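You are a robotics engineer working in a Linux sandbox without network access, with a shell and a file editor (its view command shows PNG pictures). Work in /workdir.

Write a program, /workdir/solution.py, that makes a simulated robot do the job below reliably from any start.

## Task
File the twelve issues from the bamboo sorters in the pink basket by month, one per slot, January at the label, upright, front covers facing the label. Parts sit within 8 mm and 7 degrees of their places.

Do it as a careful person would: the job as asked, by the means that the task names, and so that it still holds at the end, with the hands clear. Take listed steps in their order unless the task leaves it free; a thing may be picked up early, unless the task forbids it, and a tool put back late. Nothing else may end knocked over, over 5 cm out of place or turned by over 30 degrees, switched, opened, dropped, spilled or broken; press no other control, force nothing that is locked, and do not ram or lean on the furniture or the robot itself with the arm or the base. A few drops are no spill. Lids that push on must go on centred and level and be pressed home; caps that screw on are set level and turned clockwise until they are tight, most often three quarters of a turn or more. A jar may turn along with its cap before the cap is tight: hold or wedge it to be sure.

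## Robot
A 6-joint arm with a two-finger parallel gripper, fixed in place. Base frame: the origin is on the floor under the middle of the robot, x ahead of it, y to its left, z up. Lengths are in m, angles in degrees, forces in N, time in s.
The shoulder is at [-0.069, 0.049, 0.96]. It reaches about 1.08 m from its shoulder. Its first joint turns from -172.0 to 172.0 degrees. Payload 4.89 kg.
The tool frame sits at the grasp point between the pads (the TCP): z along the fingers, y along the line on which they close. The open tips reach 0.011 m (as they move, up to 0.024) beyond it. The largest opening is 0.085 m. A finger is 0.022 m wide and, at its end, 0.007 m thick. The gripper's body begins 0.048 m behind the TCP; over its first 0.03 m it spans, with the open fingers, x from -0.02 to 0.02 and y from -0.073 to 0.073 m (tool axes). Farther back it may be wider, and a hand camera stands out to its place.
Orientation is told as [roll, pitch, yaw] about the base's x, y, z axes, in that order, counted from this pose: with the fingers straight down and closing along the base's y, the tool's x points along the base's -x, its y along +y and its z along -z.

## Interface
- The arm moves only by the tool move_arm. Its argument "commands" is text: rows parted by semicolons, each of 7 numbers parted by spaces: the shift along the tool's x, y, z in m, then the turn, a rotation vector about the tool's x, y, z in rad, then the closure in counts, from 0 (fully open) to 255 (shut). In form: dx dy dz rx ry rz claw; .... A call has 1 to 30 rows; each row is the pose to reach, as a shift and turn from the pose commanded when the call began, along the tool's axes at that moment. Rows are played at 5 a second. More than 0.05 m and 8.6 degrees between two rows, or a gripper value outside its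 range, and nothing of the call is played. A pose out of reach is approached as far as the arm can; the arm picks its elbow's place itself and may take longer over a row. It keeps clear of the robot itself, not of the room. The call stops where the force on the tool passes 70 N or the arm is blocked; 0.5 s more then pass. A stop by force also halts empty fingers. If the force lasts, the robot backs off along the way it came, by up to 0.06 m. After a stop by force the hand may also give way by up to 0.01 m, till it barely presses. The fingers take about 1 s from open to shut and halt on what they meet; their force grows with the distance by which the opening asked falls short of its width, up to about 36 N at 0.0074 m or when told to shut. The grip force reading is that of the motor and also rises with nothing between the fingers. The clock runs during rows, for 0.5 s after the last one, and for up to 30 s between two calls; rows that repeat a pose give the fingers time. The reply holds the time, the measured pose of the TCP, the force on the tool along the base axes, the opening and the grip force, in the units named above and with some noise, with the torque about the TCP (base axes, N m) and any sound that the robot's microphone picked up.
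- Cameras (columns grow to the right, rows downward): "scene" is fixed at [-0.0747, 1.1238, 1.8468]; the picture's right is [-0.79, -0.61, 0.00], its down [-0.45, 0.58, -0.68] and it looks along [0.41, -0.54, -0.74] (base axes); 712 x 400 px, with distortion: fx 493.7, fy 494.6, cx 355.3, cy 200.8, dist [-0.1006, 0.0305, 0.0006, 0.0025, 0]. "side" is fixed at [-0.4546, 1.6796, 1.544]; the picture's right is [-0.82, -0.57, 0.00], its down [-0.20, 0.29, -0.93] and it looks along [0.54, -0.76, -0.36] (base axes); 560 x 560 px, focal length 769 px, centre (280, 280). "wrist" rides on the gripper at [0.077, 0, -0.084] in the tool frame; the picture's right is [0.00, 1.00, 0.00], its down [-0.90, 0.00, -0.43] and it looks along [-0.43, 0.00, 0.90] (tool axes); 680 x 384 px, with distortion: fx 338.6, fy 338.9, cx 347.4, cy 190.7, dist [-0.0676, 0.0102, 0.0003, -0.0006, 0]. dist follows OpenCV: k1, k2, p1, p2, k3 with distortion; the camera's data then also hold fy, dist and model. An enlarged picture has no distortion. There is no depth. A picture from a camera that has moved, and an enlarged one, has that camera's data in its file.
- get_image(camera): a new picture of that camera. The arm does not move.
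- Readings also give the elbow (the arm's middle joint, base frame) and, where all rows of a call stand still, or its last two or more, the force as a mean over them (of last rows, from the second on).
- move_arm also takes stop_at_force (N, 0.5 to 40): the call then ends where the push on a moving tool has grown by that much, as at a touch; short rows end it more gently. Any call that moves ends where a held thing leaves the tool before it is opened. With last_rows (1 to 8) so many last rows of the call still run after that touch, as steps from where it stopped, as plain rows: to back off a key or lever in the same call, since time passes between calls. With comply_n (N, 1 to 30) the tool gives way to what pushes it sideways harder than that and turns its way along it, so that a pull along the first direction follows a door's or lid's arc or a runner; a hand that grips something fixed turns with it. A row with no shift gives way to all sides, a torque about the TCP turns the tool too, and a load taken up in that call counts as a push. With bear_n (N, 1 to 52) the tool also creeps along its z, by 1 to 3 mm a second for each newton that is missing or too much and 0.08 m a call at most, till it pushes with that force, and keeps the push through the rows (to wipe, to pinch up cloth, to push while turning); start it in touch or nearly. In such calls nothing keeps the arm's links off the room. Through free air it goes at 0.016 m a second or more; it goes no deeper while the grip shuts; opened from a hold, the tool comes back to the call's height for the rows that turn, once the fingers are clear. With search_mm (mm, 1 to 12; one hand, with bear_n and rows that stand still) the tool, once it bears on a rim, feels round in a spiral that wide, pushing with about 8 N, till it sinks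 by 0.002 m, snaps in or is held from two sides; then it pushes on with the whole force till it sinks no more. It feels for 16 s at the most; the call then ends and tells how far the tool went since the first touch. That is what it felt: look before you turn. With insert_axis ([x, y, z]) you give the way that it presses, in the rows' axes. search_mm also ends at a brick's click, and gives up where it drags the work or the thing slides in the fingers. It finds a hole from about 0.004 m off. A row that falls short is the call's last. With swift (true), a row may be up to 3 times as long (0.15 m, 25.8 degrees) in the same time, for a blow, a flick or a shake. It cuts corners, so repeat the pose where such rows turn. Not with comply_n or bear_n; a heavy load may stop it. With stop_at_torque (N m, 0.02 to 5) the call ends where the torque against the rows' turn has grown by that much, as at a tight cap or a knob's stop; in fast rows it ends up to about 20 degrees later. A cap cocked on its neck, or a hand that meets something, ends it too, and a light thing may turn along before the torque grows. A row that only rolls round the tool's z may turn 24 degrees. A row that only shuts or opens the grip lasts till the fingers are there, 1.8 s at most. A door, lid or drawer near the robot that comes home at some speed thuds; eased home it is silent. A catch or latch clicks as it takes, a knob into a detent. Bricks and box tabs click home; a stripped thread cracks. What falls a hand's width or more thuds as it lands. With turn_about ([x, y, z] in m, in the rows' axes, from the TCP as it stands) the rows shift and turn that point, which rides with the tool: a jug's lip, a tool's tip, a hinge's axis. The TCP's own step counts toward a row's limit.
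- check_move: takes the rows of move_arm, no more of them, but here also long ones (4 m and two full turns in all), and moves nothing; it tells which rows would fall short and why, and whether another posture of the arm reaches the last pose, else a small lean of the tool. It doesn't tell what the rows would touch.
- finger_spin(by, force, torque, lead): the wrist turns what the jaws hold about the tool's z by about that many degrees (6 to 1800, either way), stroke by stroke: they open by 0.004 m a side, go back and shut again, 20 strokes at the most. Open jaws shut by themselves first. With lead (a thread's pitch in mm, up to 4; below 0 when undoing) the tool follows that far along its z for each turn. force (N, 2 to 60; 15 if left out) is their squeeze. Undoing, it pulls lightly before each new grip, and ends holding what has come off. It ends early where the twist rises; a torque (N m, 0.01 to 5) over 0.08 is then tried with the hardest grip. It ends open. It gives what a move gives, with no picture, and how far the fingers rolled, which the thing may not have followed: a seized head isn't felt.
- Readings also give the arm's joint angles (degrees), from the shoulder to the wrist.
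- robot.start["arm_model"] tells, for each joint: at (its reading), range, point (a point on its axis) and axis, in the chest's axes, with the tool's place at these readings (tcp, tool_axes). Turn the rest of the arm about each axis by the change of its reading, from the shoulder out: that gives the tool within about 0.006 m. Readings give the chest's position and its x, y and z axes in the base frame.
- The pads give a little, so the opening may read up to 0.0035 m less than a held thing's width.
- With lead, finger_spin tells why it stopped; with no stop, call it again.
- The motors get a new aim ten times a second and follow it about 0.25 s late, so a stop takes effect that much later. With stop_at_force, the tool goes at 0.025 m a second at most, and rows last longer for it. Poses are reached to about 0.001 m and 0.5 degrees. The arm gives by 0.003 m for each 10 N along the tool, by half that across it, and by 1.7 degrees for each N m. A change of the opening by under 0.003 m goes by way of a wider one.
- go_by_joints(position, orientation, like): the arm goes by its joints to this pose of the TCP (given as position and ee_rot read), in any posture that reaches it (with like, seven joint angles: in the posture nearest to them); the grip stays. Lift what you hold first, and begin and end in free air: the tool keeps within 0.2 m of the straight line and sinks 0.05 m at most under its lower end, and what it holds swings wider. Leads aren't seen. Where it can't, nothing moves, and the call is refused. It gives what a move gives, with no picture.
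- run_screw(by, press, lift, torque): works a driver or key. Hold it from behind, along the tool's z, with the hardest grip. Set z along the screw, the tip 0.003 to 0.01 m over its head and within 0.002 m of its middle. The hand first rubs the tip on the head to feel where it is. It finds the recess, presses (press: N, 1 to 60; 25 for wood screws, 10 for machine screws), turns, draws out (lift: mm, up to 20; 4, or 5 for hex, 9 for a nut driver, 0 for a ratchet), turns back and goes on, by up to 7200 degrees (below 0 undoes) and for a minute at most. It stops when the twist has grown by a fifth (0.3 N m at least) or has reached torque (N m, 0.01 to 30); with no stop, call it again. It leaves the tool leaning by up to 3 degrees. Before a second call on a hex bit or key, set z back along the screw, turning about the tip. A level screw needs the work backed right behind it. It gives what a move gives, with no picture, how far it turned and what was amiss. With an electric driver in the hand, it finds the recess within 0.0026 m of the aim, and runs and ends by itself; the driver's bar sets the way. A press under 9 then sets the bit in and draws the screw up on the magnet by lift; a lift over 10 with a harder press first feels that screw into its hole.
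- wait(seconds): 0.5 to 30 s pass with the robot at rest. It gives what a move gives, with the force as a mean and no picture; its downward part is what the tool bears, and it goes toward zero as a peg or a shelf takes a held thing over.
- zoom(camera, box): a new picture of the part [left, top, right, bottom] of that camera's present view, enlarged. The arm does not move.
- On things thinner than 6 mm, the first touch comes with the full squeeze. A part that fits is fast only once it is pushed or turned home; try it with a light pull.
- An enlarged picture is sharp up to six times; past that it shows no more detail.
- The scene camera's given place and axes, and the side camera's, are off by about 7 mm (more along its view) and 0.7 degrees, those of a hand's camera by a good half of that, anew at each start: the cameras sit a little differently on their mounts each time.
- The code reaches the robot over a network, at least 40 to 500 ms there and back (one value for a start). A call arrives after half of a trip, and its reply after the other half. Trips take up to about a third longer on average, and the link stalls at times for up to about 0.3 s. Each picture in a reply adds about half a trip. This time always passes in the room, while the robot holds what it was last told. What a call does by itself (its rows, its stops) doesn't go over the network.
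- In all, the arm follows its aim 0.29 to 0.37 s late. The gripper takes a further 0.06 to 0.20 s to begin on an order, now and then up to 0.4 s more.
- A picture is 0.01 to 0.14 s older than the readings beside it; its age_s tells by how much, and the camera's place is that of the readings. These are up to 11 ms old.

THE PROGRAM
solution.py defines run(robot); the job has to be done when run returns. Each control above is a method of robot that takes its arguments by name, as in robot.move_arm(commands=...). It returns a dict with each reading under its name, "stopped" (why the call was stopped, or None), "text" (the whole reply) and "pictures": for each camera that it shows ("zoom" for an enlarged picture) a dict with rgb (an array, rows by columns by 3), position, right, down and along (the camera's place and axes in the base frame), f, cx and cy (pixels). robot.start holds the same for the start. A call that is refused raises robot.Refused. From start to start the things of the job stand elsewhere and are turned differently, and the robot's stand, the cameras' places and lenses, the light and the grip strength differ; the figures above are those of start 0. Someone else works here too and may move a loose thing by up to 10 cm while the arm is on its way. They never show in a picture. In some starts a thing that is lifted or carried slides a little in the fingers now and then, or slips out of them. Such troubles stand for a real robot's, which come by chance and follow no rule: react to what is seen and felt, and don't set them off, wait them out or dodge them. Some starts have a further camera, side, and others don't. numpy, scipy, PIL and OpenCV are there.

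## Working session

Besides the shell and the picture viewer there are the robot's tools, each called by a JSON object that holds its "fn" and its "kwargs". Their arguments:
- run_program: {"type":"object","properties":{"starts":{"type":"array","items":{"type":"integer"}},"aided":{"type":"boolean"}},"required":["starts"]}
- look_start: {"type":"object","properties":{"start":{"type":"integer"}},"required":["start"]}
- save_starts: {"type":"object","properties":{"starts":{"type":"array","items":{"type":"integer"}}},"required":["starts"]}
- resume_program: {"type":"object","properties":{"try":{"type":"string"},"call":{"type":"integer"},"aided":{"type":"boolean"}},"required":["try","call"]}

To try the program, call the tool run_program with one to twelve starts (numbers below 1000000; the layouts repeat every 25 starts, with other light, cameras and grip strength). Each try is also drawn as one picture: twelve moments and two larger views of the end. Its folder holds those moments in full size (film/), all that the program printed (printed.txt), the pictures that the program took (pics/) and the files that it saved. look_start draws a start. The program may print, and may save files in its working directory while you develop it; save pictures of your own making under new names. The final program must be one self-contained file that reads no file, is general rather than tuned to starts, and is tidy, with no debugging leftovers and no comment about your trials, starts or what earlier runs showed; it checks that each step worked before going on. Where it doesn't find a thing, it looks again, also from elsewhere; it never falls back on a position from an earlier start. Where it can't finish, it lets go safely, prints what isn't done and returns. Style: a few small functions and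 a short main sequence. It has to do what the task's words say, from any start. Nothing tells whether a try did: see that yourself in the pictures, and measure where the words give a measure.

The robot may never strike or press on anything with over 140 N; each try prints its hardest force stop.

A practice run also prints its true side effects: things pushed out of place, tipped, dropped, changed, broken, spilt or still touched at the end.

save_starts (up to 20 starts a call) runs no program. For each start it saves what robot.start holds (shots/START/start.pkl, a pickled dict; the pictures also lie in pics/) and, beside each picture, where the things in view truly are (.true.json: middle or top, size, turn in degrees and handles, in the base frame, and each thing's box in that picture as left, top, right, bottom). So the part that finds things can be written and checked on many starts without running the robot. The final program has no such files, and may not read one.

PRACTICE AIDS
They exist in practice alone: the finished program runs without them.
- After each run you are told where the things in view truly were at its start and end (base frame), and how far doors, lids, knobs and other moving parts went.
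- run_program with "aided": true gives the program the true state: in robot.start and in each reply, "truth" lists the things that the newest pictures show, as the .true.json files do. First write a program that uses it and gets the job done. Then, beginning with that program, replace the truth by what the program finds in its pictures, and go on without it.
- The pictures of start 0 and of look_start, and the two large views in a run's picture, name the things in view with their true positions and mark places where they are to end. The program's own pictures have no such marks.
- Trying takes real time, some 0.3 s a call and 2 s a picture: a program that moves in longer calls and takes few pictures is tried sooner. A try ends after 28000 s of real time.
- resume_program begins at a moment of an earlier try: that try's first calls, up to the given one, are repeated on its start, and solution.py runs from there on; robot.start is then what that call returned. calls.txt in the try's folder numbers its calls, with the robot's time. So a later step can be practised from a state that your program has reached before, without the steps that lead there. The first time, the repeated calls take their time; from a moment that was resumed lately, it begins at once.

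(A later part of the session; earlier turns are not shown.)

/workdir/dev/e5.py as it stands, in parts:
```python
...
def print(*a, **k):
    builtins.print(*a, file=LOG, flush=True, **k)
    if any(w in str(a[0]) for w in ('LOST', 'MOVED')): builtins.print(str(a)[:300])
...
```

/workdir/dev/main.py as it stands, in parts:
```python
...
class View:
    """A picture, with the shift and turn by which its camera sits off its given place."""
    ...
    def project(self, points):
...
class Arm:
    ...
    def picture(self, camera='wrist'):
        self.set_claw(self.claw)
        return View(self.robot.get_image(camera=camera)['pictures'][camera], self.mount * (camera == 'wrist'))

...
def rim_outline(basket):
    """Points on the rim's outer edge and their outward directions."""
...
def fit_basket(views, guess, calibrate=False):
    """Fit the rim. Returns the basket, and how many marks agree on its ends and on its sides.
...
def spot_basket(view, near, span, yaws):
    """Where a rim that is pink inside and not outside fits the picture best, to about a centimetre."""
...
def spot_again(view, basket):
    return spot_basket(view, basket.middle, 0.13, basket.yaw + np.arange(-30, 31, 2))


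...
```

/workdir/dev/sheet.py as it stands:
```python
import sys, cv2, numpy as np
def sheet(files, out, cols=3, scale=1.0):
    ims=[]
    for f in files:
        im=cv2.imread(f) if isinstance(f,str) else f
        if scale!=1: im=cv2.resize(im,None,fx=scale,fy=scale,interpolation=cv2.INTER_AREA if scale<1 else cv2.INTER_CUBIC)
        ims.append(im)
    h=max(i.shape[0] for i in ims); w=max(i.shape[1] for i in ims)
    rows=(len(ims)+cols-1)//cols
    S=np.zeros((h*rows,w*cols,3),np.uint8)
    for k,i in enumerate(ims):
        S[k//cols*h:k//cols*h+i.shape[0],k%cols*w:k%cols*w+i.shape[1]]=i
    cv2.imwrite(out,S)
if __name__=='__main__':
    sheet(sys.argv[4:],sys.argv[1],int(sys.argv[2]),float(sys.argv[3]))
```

{"fn": "run_program", "kwargs": {"starts": [24,337,338,339,340,341,342,343,344,345,346,347]}}

```text
start 24: the program ran to its end; ended at 1072 s after 475 calls; force stops 0; side effects: none; picture: runs/022_start24/film.png
truly, at the start (base frame, m): slotted basket middle [0.582, 0.608, 0.769], turned -44.0 degrees; monthly issue middle [0.261, 0.707, 0.87], turned -54.0 degrees; monthly issue middle [0.291, 0.724, 0.87], turned -54.0 degrees; monthly issue middle [0.318, 0.744, 0.87], turned 126.0 degrees; monthly issue middle [0.344, 0.766, 0.87], turned 126.0 degrees; monthly issue middle [0.375, 0.781, 0.87], turned -54.0 degrees; monthly issue middle [0.401, 0.803, 0.87], turned -54.0 degrees; monthly issue middle [0.665, 0.301, 0.87], turned -40.0 degrees; monthly issue middle [0.686, 0.328, 0.87], turned -40.0 degrees; monthly issue middle [0.713, 0.35, 0.87], turned 140.0 degrees; monthly issue middle [0.734, 0.376, 0.87], turned -40.0 degrees; monthly issue middle [0.756, 0.402, 0.87], turned -40.0 degrees; monthly issue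 middle [0.775, 0.431, 0.87], turned -40.0 degrees; bamboo sorter middle [0.335, 0.756, 0.757], turned -54.0 degrees
truly, at the end (base frame, m): slotted basket middle [0.579, 0.605, 0.769], turned -44.0 degrees; monthly issue middle [0.589, 0.613, 0.866], turned -44.0 degrees; monthly issue middle [0.513, 0.536, 0.866], turned -44.0 degrees; monthly issue middle [0.648, 0.673, 0.866], turned -44.0 degrees; monthly issue middle [0.545, 0.568, 0.867], turned -44.0 degrees; monthly issue middle [0.618, 0.643, 0.866], turned -44.0 degrees; monthly issue middle [0.559, 0.583, 0.867], turned -44.0 degrees; monthly issue middle [0.633, 0.658, 0.866], turned -44.0 degrees; monthly issue middle [0.498, 0.521, 0.866], turned -44.0 degrees; monthly issue middle [0.572, 0.595, 0.866], turned -44.0 degrees; monthly issue middle [0.661, 0.689, 0.866], turned -44.0 degrees; monthly issue middle [0.526, 0.549, 0.866], turned -44.0 degrees; monthly issue middle [0.604, 0.627, 0.867], turned -44.0 degrees
truly, parts that move: front half of issue eighteen turns from 0 (shut) to 178 (open) degrees: -0 at the start, -0 to -0 on the way, -0 at the end; parcel scale tare button slides from 0 (shut) to 2 (open) mm: -0 at the start, -0 to -0 on the way, -0 at the end
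November slipped out of the fingers.
June slipped out of the fingers.
January slipped out of the fingers.
All twelve are filed.

start 337: the program ran to its end; ended at 899 s after 400 calls; force stops 0; side effects: none; picture: runs/022_start337/film.png
truly, at the start (base frame, m): slotted basket middle [0.523, 0.576, 0.769], turned -46.0 degrees; monthly issue middle [0.228, 0.662, 0.87], turned -43.0 degrees; monthly issue middle [0.253, 0.685, 0.87], turned -43.0 degrees; monthly issue middle [0.276, 0.71, 0.87], turned 137.0 degrees; monthly issue middle [0.297, 0.737, 0.87], turned 137.0 degrees; monthly issue middle [0.324, 0.758, 0.87], turned -43.0 degrees; monthly issue middle [0.345, 0.785, 0.87], turned -43.0 degrees; monthly issue middle [0.611, 0.261, 0.87], turned -44.0 degrees; monthly issue middle [0.634, 0.285, 0.87], turned -44.0 degrees; monthly issue middle [0.662, 0.306, 0.87], turned 136.0 degrees; monthly issue middle [0.686, 0.33, 0.87], turned -44.0 degrees; monthly issue middle [0.709, 0.355, 0.87], turned -44.0 degrees; monthly issue middle [0.731, 0.381, 0.87], turned -44.0 degrees; bamboo sorter middle [0.29, 0.725, 0.757], turned -43.0 degrees
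truly, at the end (base frame, m): slotted basket middle [0.523, 0.576, 0.769], turned -46.0 degrees; monthly issue middle [0.533, 0.585, 0.867], turned -46.0 degrees; monthly issue middle [0.458, 0.512, 0.866], turned -46.0 degrees; monthly issue middle [0.594, 0.643, 0.866], turned -46.0 degrees; monthly issue middle [0.488, 0.54, 0.867], turned -46.0 degrees; monthly issue middle [0.563, 0.615, 0.866], turned -46.0 degrees; monthly issue middle [0.502, 0.556, 0.867], turned -46.0 degrees; monthly issue middle [0.578, 0.629, 0.866], turned -46.0 degrees; monthly issue middle [0.441, 0.494, 0.866], turned -46.0 degrees; monthly issue middle [0.519, 0.57, 0.866], turned -46.0 degrees; monthly issue middle [0.609, 0.657, 0.867], turned -46.0 degrees; monthly issue middle [0.472, 0.528, 0.866], turned -46.0 degrees; monthly issue middle [0.547, 0.599, 0.867], turned -46.0 degrees
truly, parts that move: parcel scale tare button slides from 0 (shut) to 2 (open) mm: -0 at the start, -0 to -0 on the way, -0 at the end; front half of issue eighteen turns from 0 (shut) to 178 (open) degrees: -0 at the start, -0 to -0 on the way, -0 at the end
All twelve are filed.

start 338: the program ran to its end; ended at 139 s after 55 calls; force stops 0; side effects: none; picture: runs/022_start338/film.png
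truly, at the start (base frame, m): slotted basket middle [0.513, 0.601, 0.769], turned -47.0 degrees; monthly issue middle [0.243, 0.721, 0.87], turned -45.0 degrees; monthly issue middle [0.269, 0.743, 0.87], turned -45.0 degrees; monthly issue middle [0.293, 0.767, 0.87], turned 135.0 degrees; monthly issue middle [0.315, 0.793, 0.87], turned 135.0 degrees; monthly issue middle [0.343, 0.813, 0.87], turned -45.0 degrees; monthly issue middle [0.365, 0.839, 0.87], turned -45.0 degrees; monthly issue middle [0.644, 0.327, 0.87], turned -53.0 degrees; monthly issue middle [0.672, 0.347, 0.87], turned -53.0 degrees; monthly issue middle [0.703, 0.362, 0.87], turned 127.0 degrees; monthly issue middle [0.73, 0.383, 0.87], turned -53.0 degrees; monthly issue middle [0.757, 0.403, 0.87], turned -53.0 degrees; monthly issue middle [0.783, 0.426, 0.87], turned -53.0 degrees
truly, at the end (base frame, m): slotted basket middle [0.513, 0.601, 0.769], turned -47.0 degrees; monthly issue middle [0.243, 0.721, 0.87], turned -45.0 degrees; monthly issue middle [0.269, 0.743, 0.87], turned -45.0 degrees; monthly issue middle [0.293, 0.767, 0.87], turned 135.0 degrees; monthly issue middle [0.315, 0.793, 0.87], turned 135.0 degrees; monthly issue middle [0.343, 0.813, 0.87], turned -45.0 degrees; monthly issue middle [0.365, 0.839, 0.87], turned -45.0 degrees; monthly issue middle [0.644, 0.327, 0.87], turned -53.0 degrees; monthly issue middle [0.669, 0.345, 0.869], turned -53.0 degrees; monthly issue middle [0.703, 0.363, 0.87], turned 127.0 degrees; monthly issue middle [0.724, 0.378, 0.869], turned -53.0 degrees; monthly issue middle [0.757, 0.403, 0.87], turned -53.0 degrees; monthly issue middle [0.783, 0.426, 0.87], turned -53.0 degrees
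Not seen in their slots: January, February, March, April, May, June, July, August, September, October, November, December

start 339: the program ran to its end; ended at 901 s after 418 calls; force stops 0; side effects: none; picture: runs/022_start339/film.png
truly, at the start (base frame, m): slotted basket middle [0.476, 0.568, 0.769], turned -48.0 degrees; monthly issue middle [0.208, 0.686, 0.87], turned -45.0 degrees; monthly issue middle [0.234, 0.708, 0.87], turned -45.0 degrees; monthly issue middle [0.258, 0.732, 0.87], turned 135.0 degrees; monthly issue middle [0.28, 0.758, 0.87], turned 135.0 degrees; monthly issue middle [0.308, 0.778, 0.87], turned -45.0 degrees; monthly issue middle [0.33, 0.804, 0.87], turned -45.0 degrees; monthly issue middle [0.592, 0.312, 0.87], turned -51.0 degrees; monthly issue middle [0.618, 0.334, 0.87], turned -51.0 degrees; monthly issue middle [0.648, 0.351, 0.87], turned 129.0 degrees; monthly issue middle [0.675, 0.372, 0.87], turned -51.0 degrees; monthly issue middle [0.701, 0.394, 0.87], turned -51.0 degrees; monthly issue middle [0.726, 0.417, 0.87], turned -51.0 degrees; bamboo sorter middle [0.657, 0.362, 0.757], turned -51.0 degrees
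truly, at the end (base frame, m): slotted basket middle [0.476, 0.568, 0.769], turned -48.0 degrees; monthly issue middle [0.487, 0.577, 0.866], turned -48.0 degrees; monthly issue middle [0.408, 0.507, 0.866], turned -48.0 degrees; monthly issue middle [0.549, 0.632, 0.867], turned -48.0 degrees; monthly issue middle [0.44, 0.533, 0.867], turned -48.0 degrees; monthly issue middle [0.519, 0.604, 0.866], turned -48.0 degrees; monthly issue middle [0.455, 0.548, 0.866], turned -48.0 degrees; monthly issue middle [0.534, 0.618, 0.866], turned -48.0 degrees; monthly issue middle [0.39, 0.49, 0.866], turned -48.0 degrees; monthly issue middle [0.471, 0.561, 0.867], turned -48.0 degrees; monthly issue middle [0.561, 0.645, 0.866], turned -48.0 degrees; monthly issue middle [0.425, 0.52, 0.866], turned -48.0 degrees; monthly issue middle [0.503, 0.591, 0.866], turned -48.0 degrees
truly, parts that move: parcel scale tare button slides from 0 (shut) to 2 (open) mm: -0 at the start, -0 to -0 on the way, -0 at the end; front half of issue eighteen turns from 0 (shut) to 178 (open) degrees: -0 at the start, -0 to -0 on the way, -0 at the end
October slipped out of the fingers.
All twelve are filed.

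start 340: the program ran to its end; ended at 913 s after 399 calls; force stops 0; side effects: none; picture: runs/022_start340/film.png
truly, at the start (base frame, m): slotted basket middle [0.453, 0.544, 0.769], turned -45.0 degrees; monthly issue middle [0.172, 0.65, 0.87], turned -45.0 degrees; monthly issue middle [0.198, 0.672, 0.87], turned -45.0 degrees; monthly issue middle [0.222, 0.696, 0.87], turned 135.0 degrees; monthly issue middle [0.244, 0.722, 0.87], turned 135.0 degrees; monthly issue middle [0.273, 0.742, 0.87], turned -45.0 degrees; monthly issue middle [0.295, 0.768, 0.87], turned -45.0 degrees; monthly issue middle [0.604, 0.233, 0.87], turned -28.0 degrees; monthly issue middle [0.62, 0.263, 0.87], turned -28.0 degrees; monthly issue middle [0.641, 0.29, 0.87], turned 152.0 degrees; monthly issue middle [0.657, 0.32, 0.87], turned -28.0 degrees; monthly issue middle [0.673, 0.35, 0.87], turned -28.0 degrees; monthly issue middle [0.687, 0.381, 0.87], turned -28.0 degrees
truly, at the end (base frame, m): slotted basket middle [0.453, 0.544, 0.769], turned -45.0 degrees; monthly issue middle [0.462, 0.555, 0.866], turned -45.0 degrees; monthly issue middle [0.388, 0.479, 0.867], turned -45.0 degrees; monthly issue middle [0.52, 0.616, 0.866], turned -45.0 degrees; monthly issue middle [0.417, 0.51, 0.867], turned -45.0 degrees; monthly issue middle [0.493, 0.584, 0.866], turned -45.0 degrees; monthly issue middle [0.432, 0.524, 0.867], turned -45.0 degrees; monthly issue middle [0.506, 0.599, 0.867], turned -45.0 degrees; monthly issue middle [0.372, 0.461, 0.866], turned -45.0 degrees; monthly issue middle [0.445, 0.541, 0.867], turned -45.0 degrees; monthly issue middle [0.535, 0.629, 0.867], turned -45.0 degrees; monthly issue middle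 [0.402, 0.495, 0.867], turned -45.0 degrees; monthly issue middle [0.477, 0.57, 0.866], turned -45.0 degrees
truly, parts that move: parcel scale tare button slides from 0 (shut) to 2 (open) mm: -0 at the start, -0 to -0 on the way, -0 at the end; front half of issue eighteen turns from 0 (shut) to 178 (open) degrees: -0 at the start, -0 to -0 on the way, -0 at the end
All twelve are filed.

start 341: the program ran to its end; ended at 1105 s after 511 calls; force stops 0; side effects: none; picture: runs/022_start341/film.png
truly, at the start (base frame, m): slotted basket middle [0.502, 0.537, 0.769], turned -44.0 degrees; monthly issue middle [0.243, 0.65, 0.87], turned -45.0 degrees; monthly issue middle [0.269, 0.672, 0.87], turned -45.0 degrees; monthly issue middle [0.293, 0.696, 0.87], turned 135.0 degrees; monthly issue middle [0.315, 0.722, 0.87], turned 135.0 degrees; monthly issue middle [0.343, 0.742, 0.87], turned -45.0 degrees; monthly issue middle [0.365, 0.768, 0.87], turned -45.0 degrees; monthly issue middle [0.649, 0.253, 0.87], turned -43.0 degrees; monthly issue middle [0.672, 0.278, 0.87], turned -43.0 degrees; monthly issue middle [0.7, 0.299, 0.87], turned 137.0 degrees; monthly issue middle [0.723, 0.324, 0.87], turned -43.0 degrees; monthly issue middle [0.746, 0.349, 0.87], turned -43.0 degrees; monthly issue middle [0.766, 0.376, 0.87], turned -43.0 degrees; bamboo sorter middle [0.707, 0.311, 0.757], turned -43.0 degrees
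truly, at the end (base frame, m): slotted basket middle [0.502, 0.537, 0.769], turned -44.0 degrees; monthly issue middle [0.513, 0.545, 0.867], turned -44.0 degrees; monthly issue middle [0.439, 0.471, 0.867], turned -44.0 degrees; monthly issue middle [0.572, 0.605, 0.867], turned -44.0 degrees; monthly issue middle [0.469, 0.5, 0.867], turned -44.0 degrees; monthly issue middle [0.542, 0.575, 0.867], turned -44.0 degrees; monthly issue middle [0.484, 0.515, 0.866], turned -44.0 degrees; monthly issue middle [0.557, 0.59, 0.867], turned -44.0 degrees; monthly issue middle [0.424, 0.455, 0.867], turned -44.0 degrees; monthly issue middle [0.499, 0.529, 0.866], turned -44.0 degrees; monthly issue middle [0.584, 0.622, 0.867], turned -44.0 degrees; monthly issue middle [0.454, 0.485, 0.866], turned -44.0 degrees; monthly issue middle [0.528, 0.56, 0.866], turned -44.0 degrees
truly, parts that move: parcel scale tare button slides from 0 (shut) to 2 (open) mm: -0 at the start, -0 to -0 on the way, -0 at the end; front half of issue eighteen turns from 0 (shut) to 178 (open) degrees: -0 at the start, -0 to -0 on the way, -0 at the end
October slipped out of the fingers.
September slipped out of the fingers.
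September slipped out of the fingers.
September slipped out of the fingers.
August slipped out of the fingers.
August slipped out of the fingers.
April slipped out of the fingers.
All twelve are filed.

start 342: the program ran to its end; ended at 887 s after 399 calls; force stops 0; side effects: none; picture: runs/022_start342/film.png
truly, at the start (base frame, m): slotted basket middle [0.509, 0.598, 0.769], turned -46.0 degrees; monthly issue middle [0.239, 0.724, 0.87], turned -48.0 degrees; monthly issue middle [0.267, 0.745, 0.87], turned -48.0 degrees; monthly issue middle [0.292, 0.767, 0.87], turned 132.0 degrees; monthly issue middle [0.316, 0.792, 0.87], turned 132.0 degrees; monthly issue middle [0.345, 0.81, 0.87], turned -48.0 degrees; monthly issue middle [0.368, 0.835, 0.87], turned -48.0 degrees; monthly issue middle [0.635, 0.331, 0.87], turned -52.0 degrees; monthly issue middle [0.661, 0.352, 0.87], turned -52.0 degrees; monthly issue middle [0.692, 0.368, 0.87], turned 128.0 degrees; monthly issue middle [0.719, 0.389, 0.87], turned -52.0 degrees; monthly issue middle [0.745, 0.41, 0.87], turned -52.0 degrees; monthly issue middle [0.77, 0.434, 0.87], turned -52.0 degrees
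truly, at the end (base frame, m): slotted basket middle [0.509, 0.598, 0.769], turned -46.0 degrees; monthly issue middle [0.52, 0.607, 0.866], turned -46.0 degrees; monthly issue middle [0.444, 0.534, 0.866], turned -46.0 degrees; monthly issue middle [0.58, 0.665, 0.866], turned -46.0 degrees; monthly issue middle [0.474, 0.564, 0.866], turned -46.0 degrees; monthly issue middle [0.548, 0.633, 0.866], turned -46.0 degrees; monthly issue middle [0.486, 0.581, 0.866], turned -46.0 degrees; monthly issue middle [0.566, 0.65, 0.866], turned -46.0 degrees; monthly issue middle [0.429, 0.519, 0.866], turned -46.0 degrees; monthly issue middle [0.504, 0.591, 0.867], turned -46.0 degrees; monthly issue middle [0.594, 0.68, 0.866], turned -46.0 degrees; monthly issue middle [0.459, 0.549, 0.866], turned -46.0 degrees; monthly issue middle [0.535, 0.621, 0.866], turned -46.0 degrees
truly, parts that move: parcel scale tare button slides from 0 (shut) to 2 (open) mm: -0 at the start, -0 to -0 on the way, -0 at the end; front half of issue eighteen turns from 0 (shut) to 178 (open) degrees: -0 at the start, -0 to -0 on the way, -0 at the end
All twelve are filed.

start 343: the program ran to its end; ended at 1589 s after 579 calls; force stops 0; side effects: none; picture: runs/022_start343/film.png
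truly, at the start (base frame, m): slotted basket middle [0.586, 0.561, 0.769], turned -46.0 degrees; monthly issue middle [0.291, 0.672, 0.87], turned -52.0 degrees; monthly issue middle [0.32, 0.691, 0.87], turned -52.0 degrees; monthly issue middle [0.347, 0.712, 0.87], turned 128.0 degrees; monthly issue middle [0.371, 0.735, 0.87], turned 128.0 degrees; monthly issue middle [0.402, 0.752, 0.87], turned -52.0 degrees; monthly issue middle [0.426, 0.775, 0.87], turned -52.0 degrees; monthly issue middle [0.7, 0.247, 0.87], turned -38.0 degrees; monthly issue middle [0.721, 0.273, 0.87], turned -38.0 degrees; monthly issue middle [0.747, 0.296, 0.87], turned 142.0 degrees; monthly issue middle [0.768, 0.323, 0.87], turned -38.0 degrees; monthly issue middle [0.789, 0.35, 0.87], turned -38.0 degrees; monthly issue middle [0.807, 0.379, 0.87], turned -38.0 degrees
truly, at the end (base frame, m): slotted basket middle [0.642, 0.595, 0.769], turned -46.0 degrees; monthly issue middle [0.653, 0.604, 0.866], turned -46.0 degrees; monthly issue middle [0.576, 0.532, 0.867], turned -46.0 degrees; monthly issue middle [0.713, 0.663, 0.866], turned -46.0 degrees; monthly issue middle [0.607, 0.562, 0.866], turned -46.0 degrees; monthly issue middle [0.68, 0.631, 0.866], turned -46.0 degrees; monthly issue middle [0.623, 0.575, 0.867], turned -46.0 degrees; monthly issue middle [0.698, 0.648, 0.866], turned -46.0 degrees; monthly issue middle [0.562, 0.517, 0.867], turned -46.0 degrees; monthly issue middle [0.639, 0.59, 0.866], turned -46.0 degrees; monthly issue middle [0.725, 0.675, 0.866], turned -46.0 degrees; monthly issue middle [0.593, 0.546, 0.866], turned -46.0 degrees; monthly issue middle [0.668, 0.619, 0.866], turned -46.0 degrees
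truly, parts that move: front half of issue eighteen turns from 0 (shut) to 178 (open) degrees: -0 at the start, -0 to -0 on the way, -0 at the end; parcel scale tare button slides from 0 (shut) to 2 (open) mm: -0 at the start, -0 to -0 on the way, -0 at the end
May slipped out of the fingers.
April slipped out of the fingers.
Not seen in their slots: December

start 344: the program ran to its end; ended at 953 s after 399 calls; force stops 0; side effects: none; picture: runs/022_start344/film.png
truly, at the start (base frame, m): slotted basket middle [0.494, 0.589, 0.769], turned -49.0 degrees; monthly issue middle [0.206, 0.685, 0.87], turned -41.0 degrees; monthly issue middle [0.23, 0.709, 0.87], turned -41.0 degrees; monthly issue middle [0.252, 0.735, 0.87], turned 139.0 degrees; monthly issue middle [0.272, 0.763, 0.87], turned 139.0 degrees; monthly issue middle [0.299, 0.785, 0.87], turned -41.0 degrees; monthly issue middle [0.319, 0.812, 0.87], turned -41.0 degrees; monthly issue middle [0.6, 0.306, 0.87], turned -50.0 degrees; monthly issue middle [0.627, 0.328, 0.87], turned -50.0 degrees; monthly issue middle [0.656, 0.345, 0.87], turned 130.0 degrees; monthly issue middle [0.683, 0.367, 0.87], turned -50.0 degrees; monthly issue middle [0.709, 0.389, 0.87], turned -50.0 degrees; monthly issue middle [0.733, 0.413, 0.87], turned -50.0 degrees; bamboo sorter middle [0.265, 0.75, 0.757], turned -41.0 degrees
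truly, at the end (base frame, m): slotted basket middle [0.494, 0.589, 0.769], turned -49.0 degrees; monthly issue middle [0.502, 0.596, 0.866], turned -48.0 degrees; monthly issue middle [0.422, 0.523, 0.866], turned -49.0 degrees; monthly issue middle [0.566, 0.654, 0.867], turned -48.0 degrees; monthly issue middle [0.456, 0.556, 0.867], turned -48.0 degrees; monthly issue middle [0.533, 0.624, 0.866], turned -48.0 degrees; monthly issue middle [0.472, 0.57, 0.867], turned -48.0 degrees; monthly issue middle [0.548, 0.639, 0.866], turned -48.0 degrees; monthly issue middle [0.405, 0.512, 0.867], turned -49.0 degrees; monthly issue middle [0.487, 0.581, 0.866], turned -48.0 degrees; monthly issue middle [0.582, 0.668, 0.867], turned -48.0 degrees; monthly issue middle [0.441, 0.543, 0.866], turned -48.0 degrees; monthly issue middle [0.517, 0.61, 0.866], turned -48.0 degrees
truly, parts that move: front half of issue eighteen turns from 0 (shut) to 178 (open) degrees: -0 at the start, -0 to -0 on the way, -0 at the end; parcel scale tare button slides from 0 (shut) to 2 (open) mm: -0 at the start, -0 to -0 on the way, -0 at the end
All twelve are filed.

start 345: the program ran to its end; ended at 1001 s after 423 calls; force stops 0; side effects: none; picture: runs/022_start345/film.png
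truly, at the start (base frame, m): slotted basket middle [0.483, 0.648, 0.769], turned -45.0 degrees; monthly issue middle [0.172, 0.721, 0.87], turned -45.0 degrees; monthly issue middle [0.198, 0.743, 0.87], turned -45.0 degrees; monthly issue middle [0.222, 0.767, 0.87], turned 135.0 degrees; monthly issue middle [0.244, 0.793, 0.87], turned 135.0 degrees; monthly issue middle [0.273, 0.813, 0.87], turned -45.0 degrees; monthly issue middle [0.295, 0.839, 0.87], turned -45.0 degrees; monthly issue middle [0.565, 0.344, 0.87], turned -62.0 degrees; monthly issue middle [0.595, 0.36, 0.87], turned -62.0 degrees; monthly issue middle [0.628, 0.371, 0.87], turned 118.0 degrees; monthly issue middle [0.658, 0.387, 0.87], turned -62.0 degrees; monthly issue middle [0.688, 0.403, 0.87], turned -62.0 degrees; monthly issue middle [0.717, 0.422, 0.87], turned -62.0 degrees
truly, at the end (base frame, m): slotted basket middle [0.479, 0.646, 0.769], turned -45.0 degrees; monthly issue middle [0.488, 0.656, 0.867], turned -45.0 degrees; monthly issue middle [0.414, 0.58, 0.867], turned -44.0 degrees; monthly issue middle [0.547, 0.716, 0.866], turned -45.0 degrees; monthly issue middle [0.443, 0.612, 0.866], turned -45.0 degrees; monthly issue middle [0.519, 0.684, 0.867], turned -45.0 degrees; monthly issue middle [0.46, 0.625, 0.867], turned -45.0 degrees; monthly issue middle [0.533, 0.7, 0.867], turned -45.0 degrees; monthly issue middle [0.397, 0.565, 0.866], turned -45.0 degrees; monthly issue middle [0.472, 0.641, 0.867], turned -45.0 degrees; monthly issue middle [0.56, 0.727, 0.866], turned -45.0 degrees; monthly issue middle [0.427, 0.594, 0.866], turned -45.0 degrees; monthly issue middle [0.503, 0.671, 0.867], turned -45.0 degrees
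truly, parts that move: front half of issue eighteen turns from 0 (shut) to 178 (open) degrees: -0 at the start, -0 to -0 on the way, -0 at the end; parcel scale tare button slides from 0 (shut) to 2 (open) mm: -0 at the start, -0 to -0 on the way, -0 at the end
All twelve are filed.

start 346: the program ran to its end; ended at 868 s after 400 calls; force stops 0; side effects: none; picture: runs/022_start346/film.png
truly, at the start (base frame, m): slotted basket middle [0.48, 0.558, 0.769], turned -41.0 degrees; monthly issue middle [0.163, 0.661, 0.87], turned -46.0 degrees; monthly issue middle [0.189, 0.683, 0.87], turned -46.0 degrees; monthly issue middle [0.214, 0.706, 0.87], turned 134.0 degrees; monthly issue middle [0.236, 0.732, 0.87], turned 134.0 degrees; monthly issue middle [0.265, 0.751, 0.87], turned -46.0 degrees; monthly issue middle [0.287, 0.777, 0.87], turned -46.0 degrees; monthly issue middle [0.549, 0.25, 0.87], turned -50.0 degrees; monthly issue middle [0.575, 0.272, 0.87], turned -50.0 degrees; monthly issue middle [0.605, 0.29, 0.87], turned 130.0 degrees; monthly issue middle [0.631, 0.312, 0.87], turned -50.0 degrees; monthly issue middle [0.657, 0.334, 0.87], turned -50.0 degrees; monthly issue middle [0.681, 0.358, 0.87], turned -50.0 degrees; bamboo sorter middle [0.228, 0.72, 0.757], turned -46.0 degrees; bamboo sorter middle [0.613, 0.301, 0.757], turned -50.0 degrees
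truly, at the end (base frame, m): slotted basket middle [0.48, 0.557, 0.769], turned -41.0 degrees; monthly issue middle [0.489, 0.567, 0.866], turned -41.0 degrees; monthly issue middle [0.418, 0.486, 0.866], turned -41.0 degrees; monthly issue middle [0.543, 0.632, 0.866], turned -41.0 degrees; monthly issue middle [0.448, 0.52, 0.866], turned -41.0 degrees; monthly issue middle [0.516, 0.6, 0.866], turned -41.0 degrees; monthly issue middle [0.459, 0.538, 0.866], turned -41.0 degrees; monthly issue middle [0.529, 0.616, 0.866], turned -41.0 degrees; monthly issue middle [0.403, 0.47, 0.866], turned -41.0 degrees; monthly issue middle [0.475, 0.551, 0.867], turned -41.0 degrees; monthly issue middle [0.558, 0.648, 0.866], turned -41.0 degrees; monthly issue middle [0.434, 0.504, 0.866], turned -41.0 degrees; monthly issue middle [0.502, 0.584, 0.866], turned -41.0 degrees
truly, parts that move: parcel scale tare button slides from 0 (shut) to 2 (open) mm: -0 at the start, -0 to -0 on the way, -0 at the end; front half of issue eighteen turns from 0 (shut) to 178 (open) degrees: -0 at the start, -0 to -0 on the way, -0 at the end; front half of issue sixteen turns from 0 (shut) to 178 (open) degrees: -0 at the start, -0 to -0 on the way, -0 at the end
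All twelve are filed.

start 347: the program ran to its end; ended at 1065 s after 450 calls; force stops 0; side effects: none; picture: runs/022_start347/film.png
truly, at the start (base frame, m): slotted basket middle [0.496, 0.583, 0.769], turned -42.0 degrees; monthly issue middle [0.208, 0.686, 0.87], turned -45.0 degrees; monthly issue middle [0.234, 0.708, 0.87], turned -45.0 degrees; monthly issue middle [0.258, 0.732, 0.87], turned 135.0 degrees; monthly issue middle [0.28, 0.758, 0.87], turned 135.0 degrees; monthly issue middle [0.308, 0.778, 0.87], turned -45.0 degrees; monthly issue middle [0.33, 0.804, 0.87], turned -45.0 degrees; monthly issue middle [0.587, 0.298, 0.87], turned -44.0 degrees; monthly issue middle [0.611, 0.322, 0.87], turned -44.0 degrees; monthly issue middle [0.639, 0.342, 0.87], turned 136.0 degrees; monthly issue middle [0.662, 0.367, 0.87], turned -44.0 degrees; monthly issue middle [0.686, 0.391, 0.87], turned -44.0 degrees; monthly issue middle [0.707, 0.418, 0.87], turned -44.0 degrees
truly, at the end (base frame, m): slotted basket middle [0.496, 0.584, 0.769], turned -42.0 degrees; monthly issue middle [0.506, 0.593, 0.867], turned -42.0 degrees; monthly issue middle [0.435, 0.515, 0.867], turned -42.0 degrees; monthly issue middle [0.559, 0.658, 0.866], turned -42.0 degrees; monthly issue middle [0.461, 0.55, 0.866], turned -42.0 degrees; monthly issue middle [0.534, 0.625, 0.866], turned -42.0 degrees; monthly issue middle [0.477, 0.562, 0.867], turned -42.0 degrees; monthly issue middle [0.549, 0.64, 0.866], turned -42.0 degrees; monthly issue middle [0.419, 0.496, 0.866], turned -42.0 degrees; monthly issue middle [0.489, 0.581, 0.866], turned -42.0 degrees; monthly issue middle [0.574, 0.669, 0.866], turned -42.0 degrees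; monthly issue middle [0.45, 0.531, 0.867], turned -42.0 degrees; monthly issue middle [0.519, 0.609, 0.867], turned -42.0 degrees
truly, parts that move: front half of issue eighteen turns from 0 (shut) to 178 (open) degrees: -0 at the start, -0 to -0 on the way, -0 at the end; parcel scale tare button slides from 0 (shut) to 2 (open) mm: -0 at the start, -0 to -0 on the way, -0 at the end
August slipped out of the fingers.
June slipped out of the fingers.
April slipped out of the fingers.
All twelve are filed.
```

```bash
cd /workdir && cat runs/022_start338/calls.txt | tr '\n' ';' | cut -c1-2500; echo; ls runs/022_start338/pics/*.png | xargs -n1 basename | tr '\n' ' '; python3 - <<'E'
import sys,cv2,glob,numpy as np
sys.path.insert(0,'dev')
from sheet import sheet
ims=[]
fs=sorted(glob.glob('runs/022_start338/pics/*wrist.png'))
for f in fs[-8:]:
    im=cv2.imread(f)
    im=(255*(im/255.)**0.8).astype(np.uint8)
    cv2.putText(im,f[-13:-10],(5,20),0,0.6,(0,255,255),2)
    ims.append(im)
sheet(ims,'/workdir/view/a.png',2,1)
E
```

```text
1 1.0 s move_arm;2 1.2 s get_image;3 8.3 s move_arm;4 9.4 s move_arm;5 9.5 s get_image;6 12.9 s move_arm;7 14.0 s move_arm;8 14.1 s get_image;9 17.5 s move_arm;10 18.6 s move_arm;11 18.7 s get_image;12 22.0 s move_arm;13 23.0 s move_arm;14 23.2 s get_image;15 27.0 s move_arm;16 28.0 s move_arm;17 28.2 s get_image;18 29.9 s move_arm;19 31.3 s move_arm;20 32.4 s move_arm;21 32.6 s get_image;22 34.3 s move_arm;23 36.3 s move_arm;24 37.3 s move_arm;25 37.5 s get_image;26 46.4 s move_arm;27 47.4 s move_arm;28 47.6 s get_image;29 57.6 s move_arm;30 58.6 s move_arm;31 58.8 s get_image;32 66.1 s move_arm;33 67.2 s move_arm;34 67.3 s get_image;35 76.3 s move_arm;36 77.3 s move_arm;37 77.4 s get_image;38 87.5 s move_arm;39 88.5 s move_arm;40 88.7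 s get_image;41 95.9 s move_arm;42 96.9 s move_arm;43 97.0 s get_image;44 105.4 s move_arm;45 106.4 s move_arm;46 106.5 s get_image;47 116.1 s move_arm;48 117.1 s move_arm;49 117.3 s get_image;50 126.4 s move_arm;51 127.5 s move_arm;52 127.6 s get_image;53 138.1 s move_arm;54 139.1 s move_arm;55 139.3 s get_image;

000_scene.png 000_side.png 000_wrist.png 002_scene.png 006_wrist.png 010_wrist.png 013_wrist.png 017_wrist.png 021_wrist.png 025_wrist.png 030_wrist.png 034_wrist.png 038_wrist.png 042_wrist.png 046_wrist.png 050_wrist.png 054_wrist.png 058_wrist.png 062_wrist.png 066_wrist.png 070_wrist.png 
```

View /workdir/view/a.png

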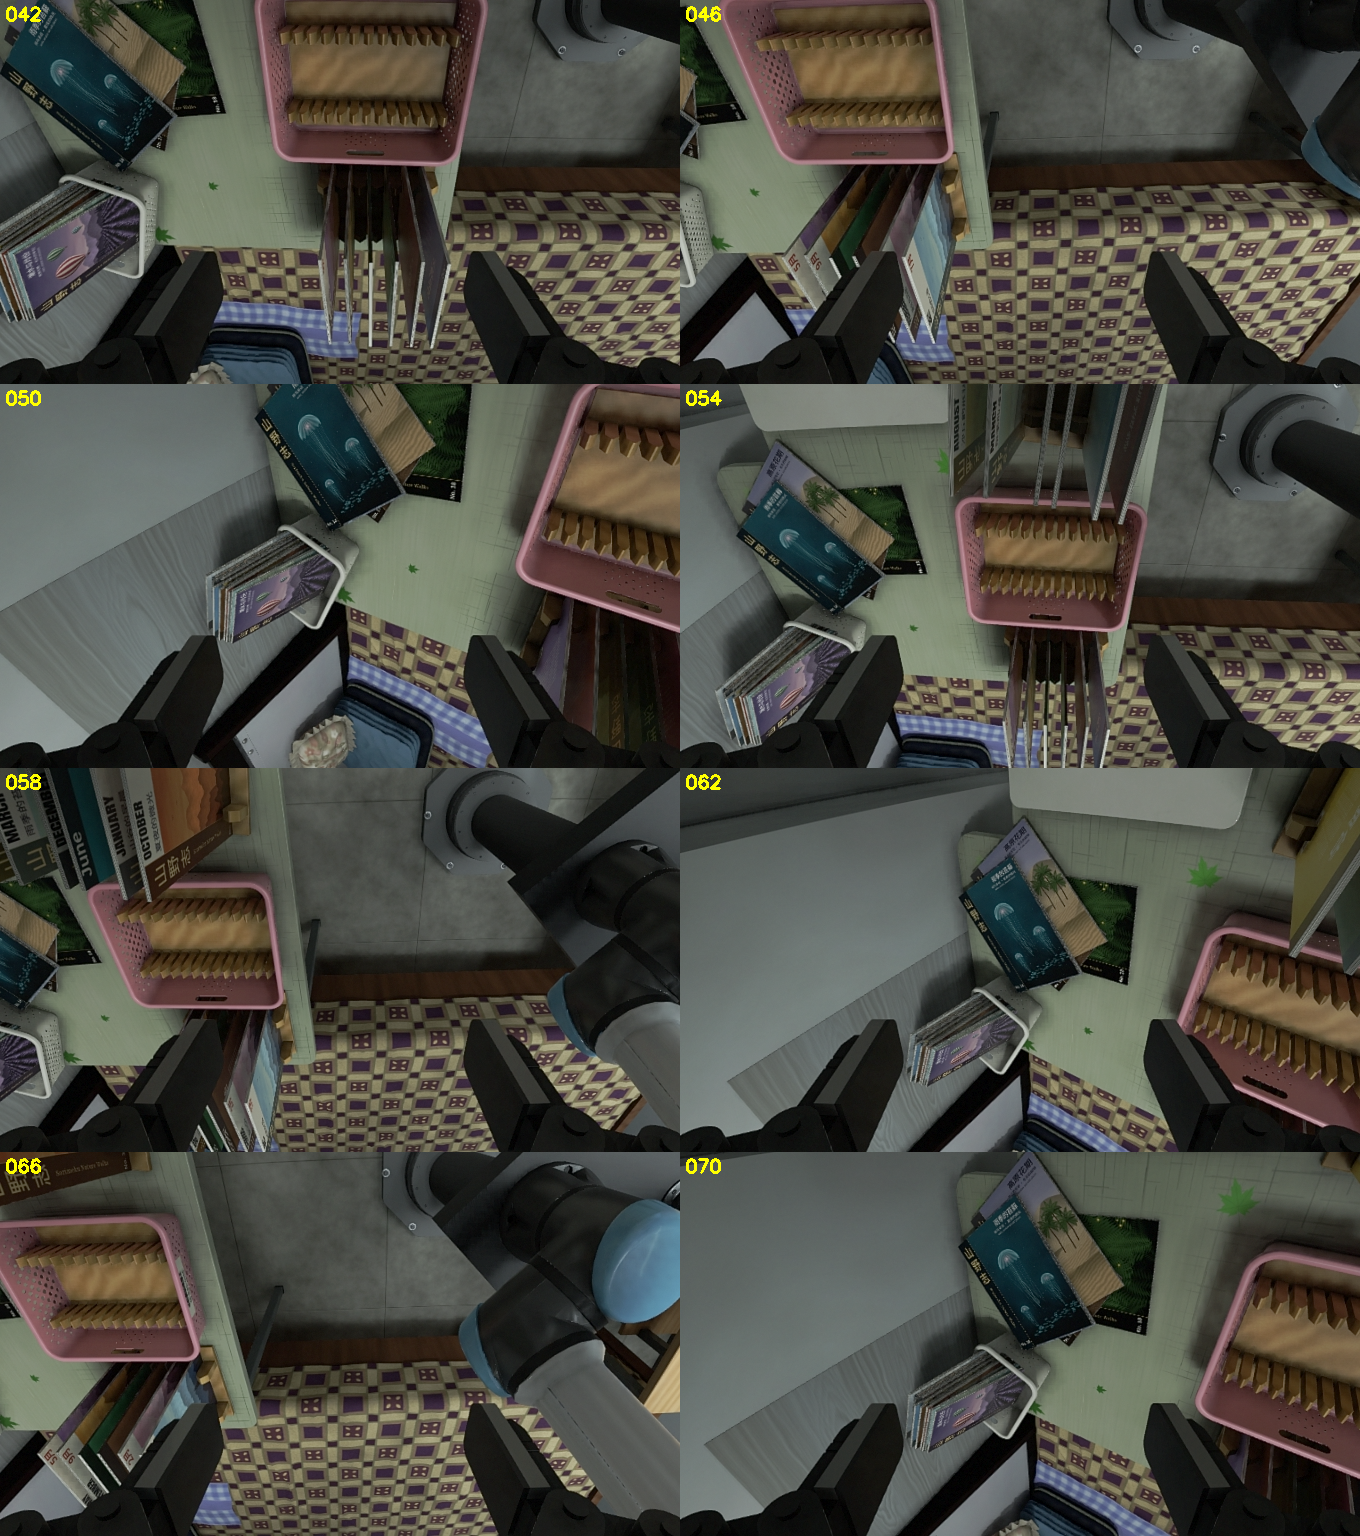

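View /workdir/runs/022_start338/film.png

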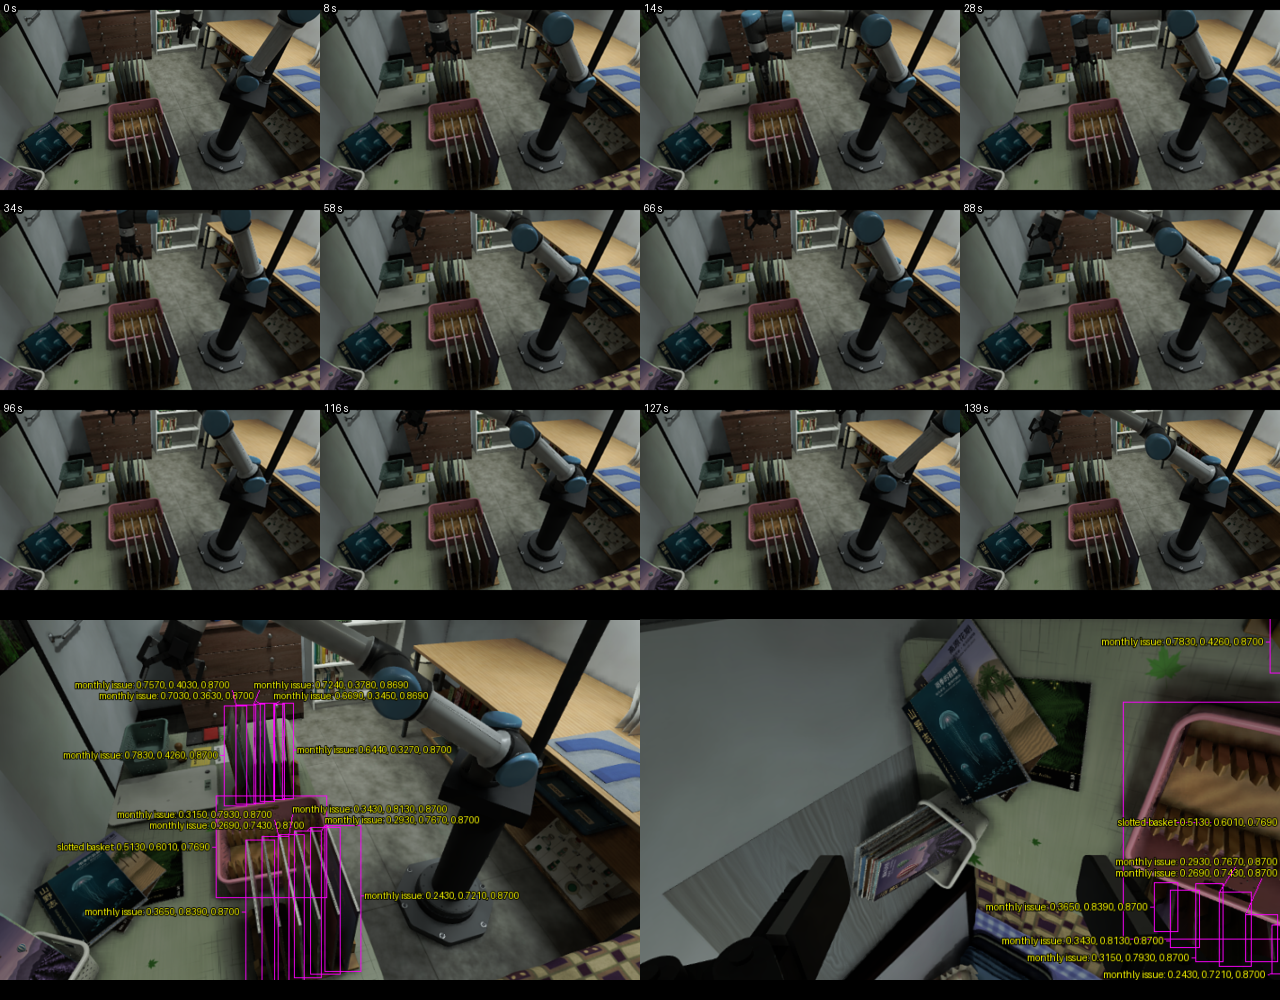

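```bash
cd /workdir && cat dev/sol.py | head -20; cat runs/022_start338/pics/006_wrist.json; echo; cat > dev/rp.py <<'E'
import sys,json,glob,cv2,numpy as np
sys.path.insert(0,'/workdir')
import importlib.util
spec=importlib.util.spec_from_file_location('S','/workdir/solution.py'); S=importlib.util.module_from_spec(spec); spec.loader.exec_module(S)
def load(f):
    p=json.load(open(f[:-4]+'.json'))
    p['rgb']=cv2.imread(f)[...,::-1].copy()
    return p
E
cat runs/022_start338/pics/002_scene.json
```

```text
"""File twelve monthly issues from their sorters in the slotted basket, January at the label.

The basket is found by its pink rim, an issue by the month printed under its top edge.
The slots are filled from the far end, so that each issue can be read again where it stands.
"""
import base64
import calendar
import zlib
from collections import namedtuple

import cv2
import numpy as np
from scipy.ndimage import gaussian_filter, gaussian_filter1d, uniform_filter1d
from scipy.optimize import least_squares
from scipy.signal import find_peaks
from scipy.spatial.transform import Rotation

# The robot
UP = np.array([0.0, 0.0, 1.0])
FINGERS_DOWN = np.diag([-1.0, 1.0, -1.0])
{"position": [0.6085, 0.5159, 1.2371], "right": [-0.7652, -0.6438, -0.0031], "down": [-0.6071, 0.7201, 0.336], "along": [-0.2141, 0.2589, -0.9419], "f": 338.6, "cx": 347.4, "cy": 190.7, "fy": 338.9, "dist": [-0.0676, 0.0102, 0.0003, -0.0006, 0], "model": "radial", "age_s": 0.022}
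{"position": [0.0769, 1.0661, 1.5359], "right": [-0.8579, -0.5138, 0.0], "down": [-0.3556, 0.5938, -0.7218], "along": [0.3709, -0.6192, -0.6922], "f": 380.9, "cx": 355.3, "cy": 200.8, "fy": 381.6, "dist": [-0.1006, 0.0305, 0.0006, 0.0025, 0], "model": "radial", "age_s": 0.08}
```

```bash
cd /workdir && cat > dev/t30.py <<'E'
from rp import *
from sheet import sheet
d='/workdir/runs/022_start338/pics/'
V=[S.View(load(f)) for f in sorted(glob.glob(d+'*.png'))[3:10]]
g=S.spot_basket(V[0],S.ARM_BASE,1.0,range(0,180,5)); print(g.middle,g.yaw)
g2=S.spot_again(V[1],g); print(g2.middle,g2.yaw)
g3=S.spot_basket(V[1],g.middle,0.13,range(0,180,2)); print(g3.middle,g3.yaw)
b,e,s=S.fit_basket(V[2:5],g2,calibrate=True); print(b.middle,b.yaw,e,s,V[2].mount)
ims=[]
for v,bb in zip(V,[g,g2,b,b,b,b,b]):
    im=np.ascontiguousarray(v.picture['rgb'][...,::-1])
    for q in v.project(S.rim_outline(bb)[0]): cv2.circle(im,tuple(q.astype(int).tolist()),1,(0,255,0),-1)
    ims.append(im)
ims.append(cv2.cvtColor((V[0].pink*255).astype(np.uint8),cv2.COLOR_GRAY2BGR))
sheet(ims,'/workdir/view/a.png',2,1)
for v in V[2:5]: v.mount=np.zeros(6)
b,e,s=S.fit_basket(V[2:5],g3,calibrate=True); print(b.middle,b.yaw,e,s,V[2].mount)
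E
cd dev && python3 t30.py
```

```text
[0.5126502  0.63045682 0.818     ] 40.0
[0.51844733 0.63298531 0.818     ] 42.0
[0.51498457 0.60212749 0.818     ] -46.000000000000014
[0.51282764 0.63065619 0.818     ] 42.93375049820599 105.11602540378445 83.88397459621555 [-0.00176045 -0.00209832 -0.00562763 -0.00467136 -0.00248668 -0.00094437]
[0.51398973 0.60119154 0.818     ] -47.012868266898074 149.9330127018922 194.0669872981078 [-2.01770893e-03 -1.26397597e-03 -7.99535509e-04 -7.82827159e-04
 -2.11159659e-03 -5.84128035e-05]
```

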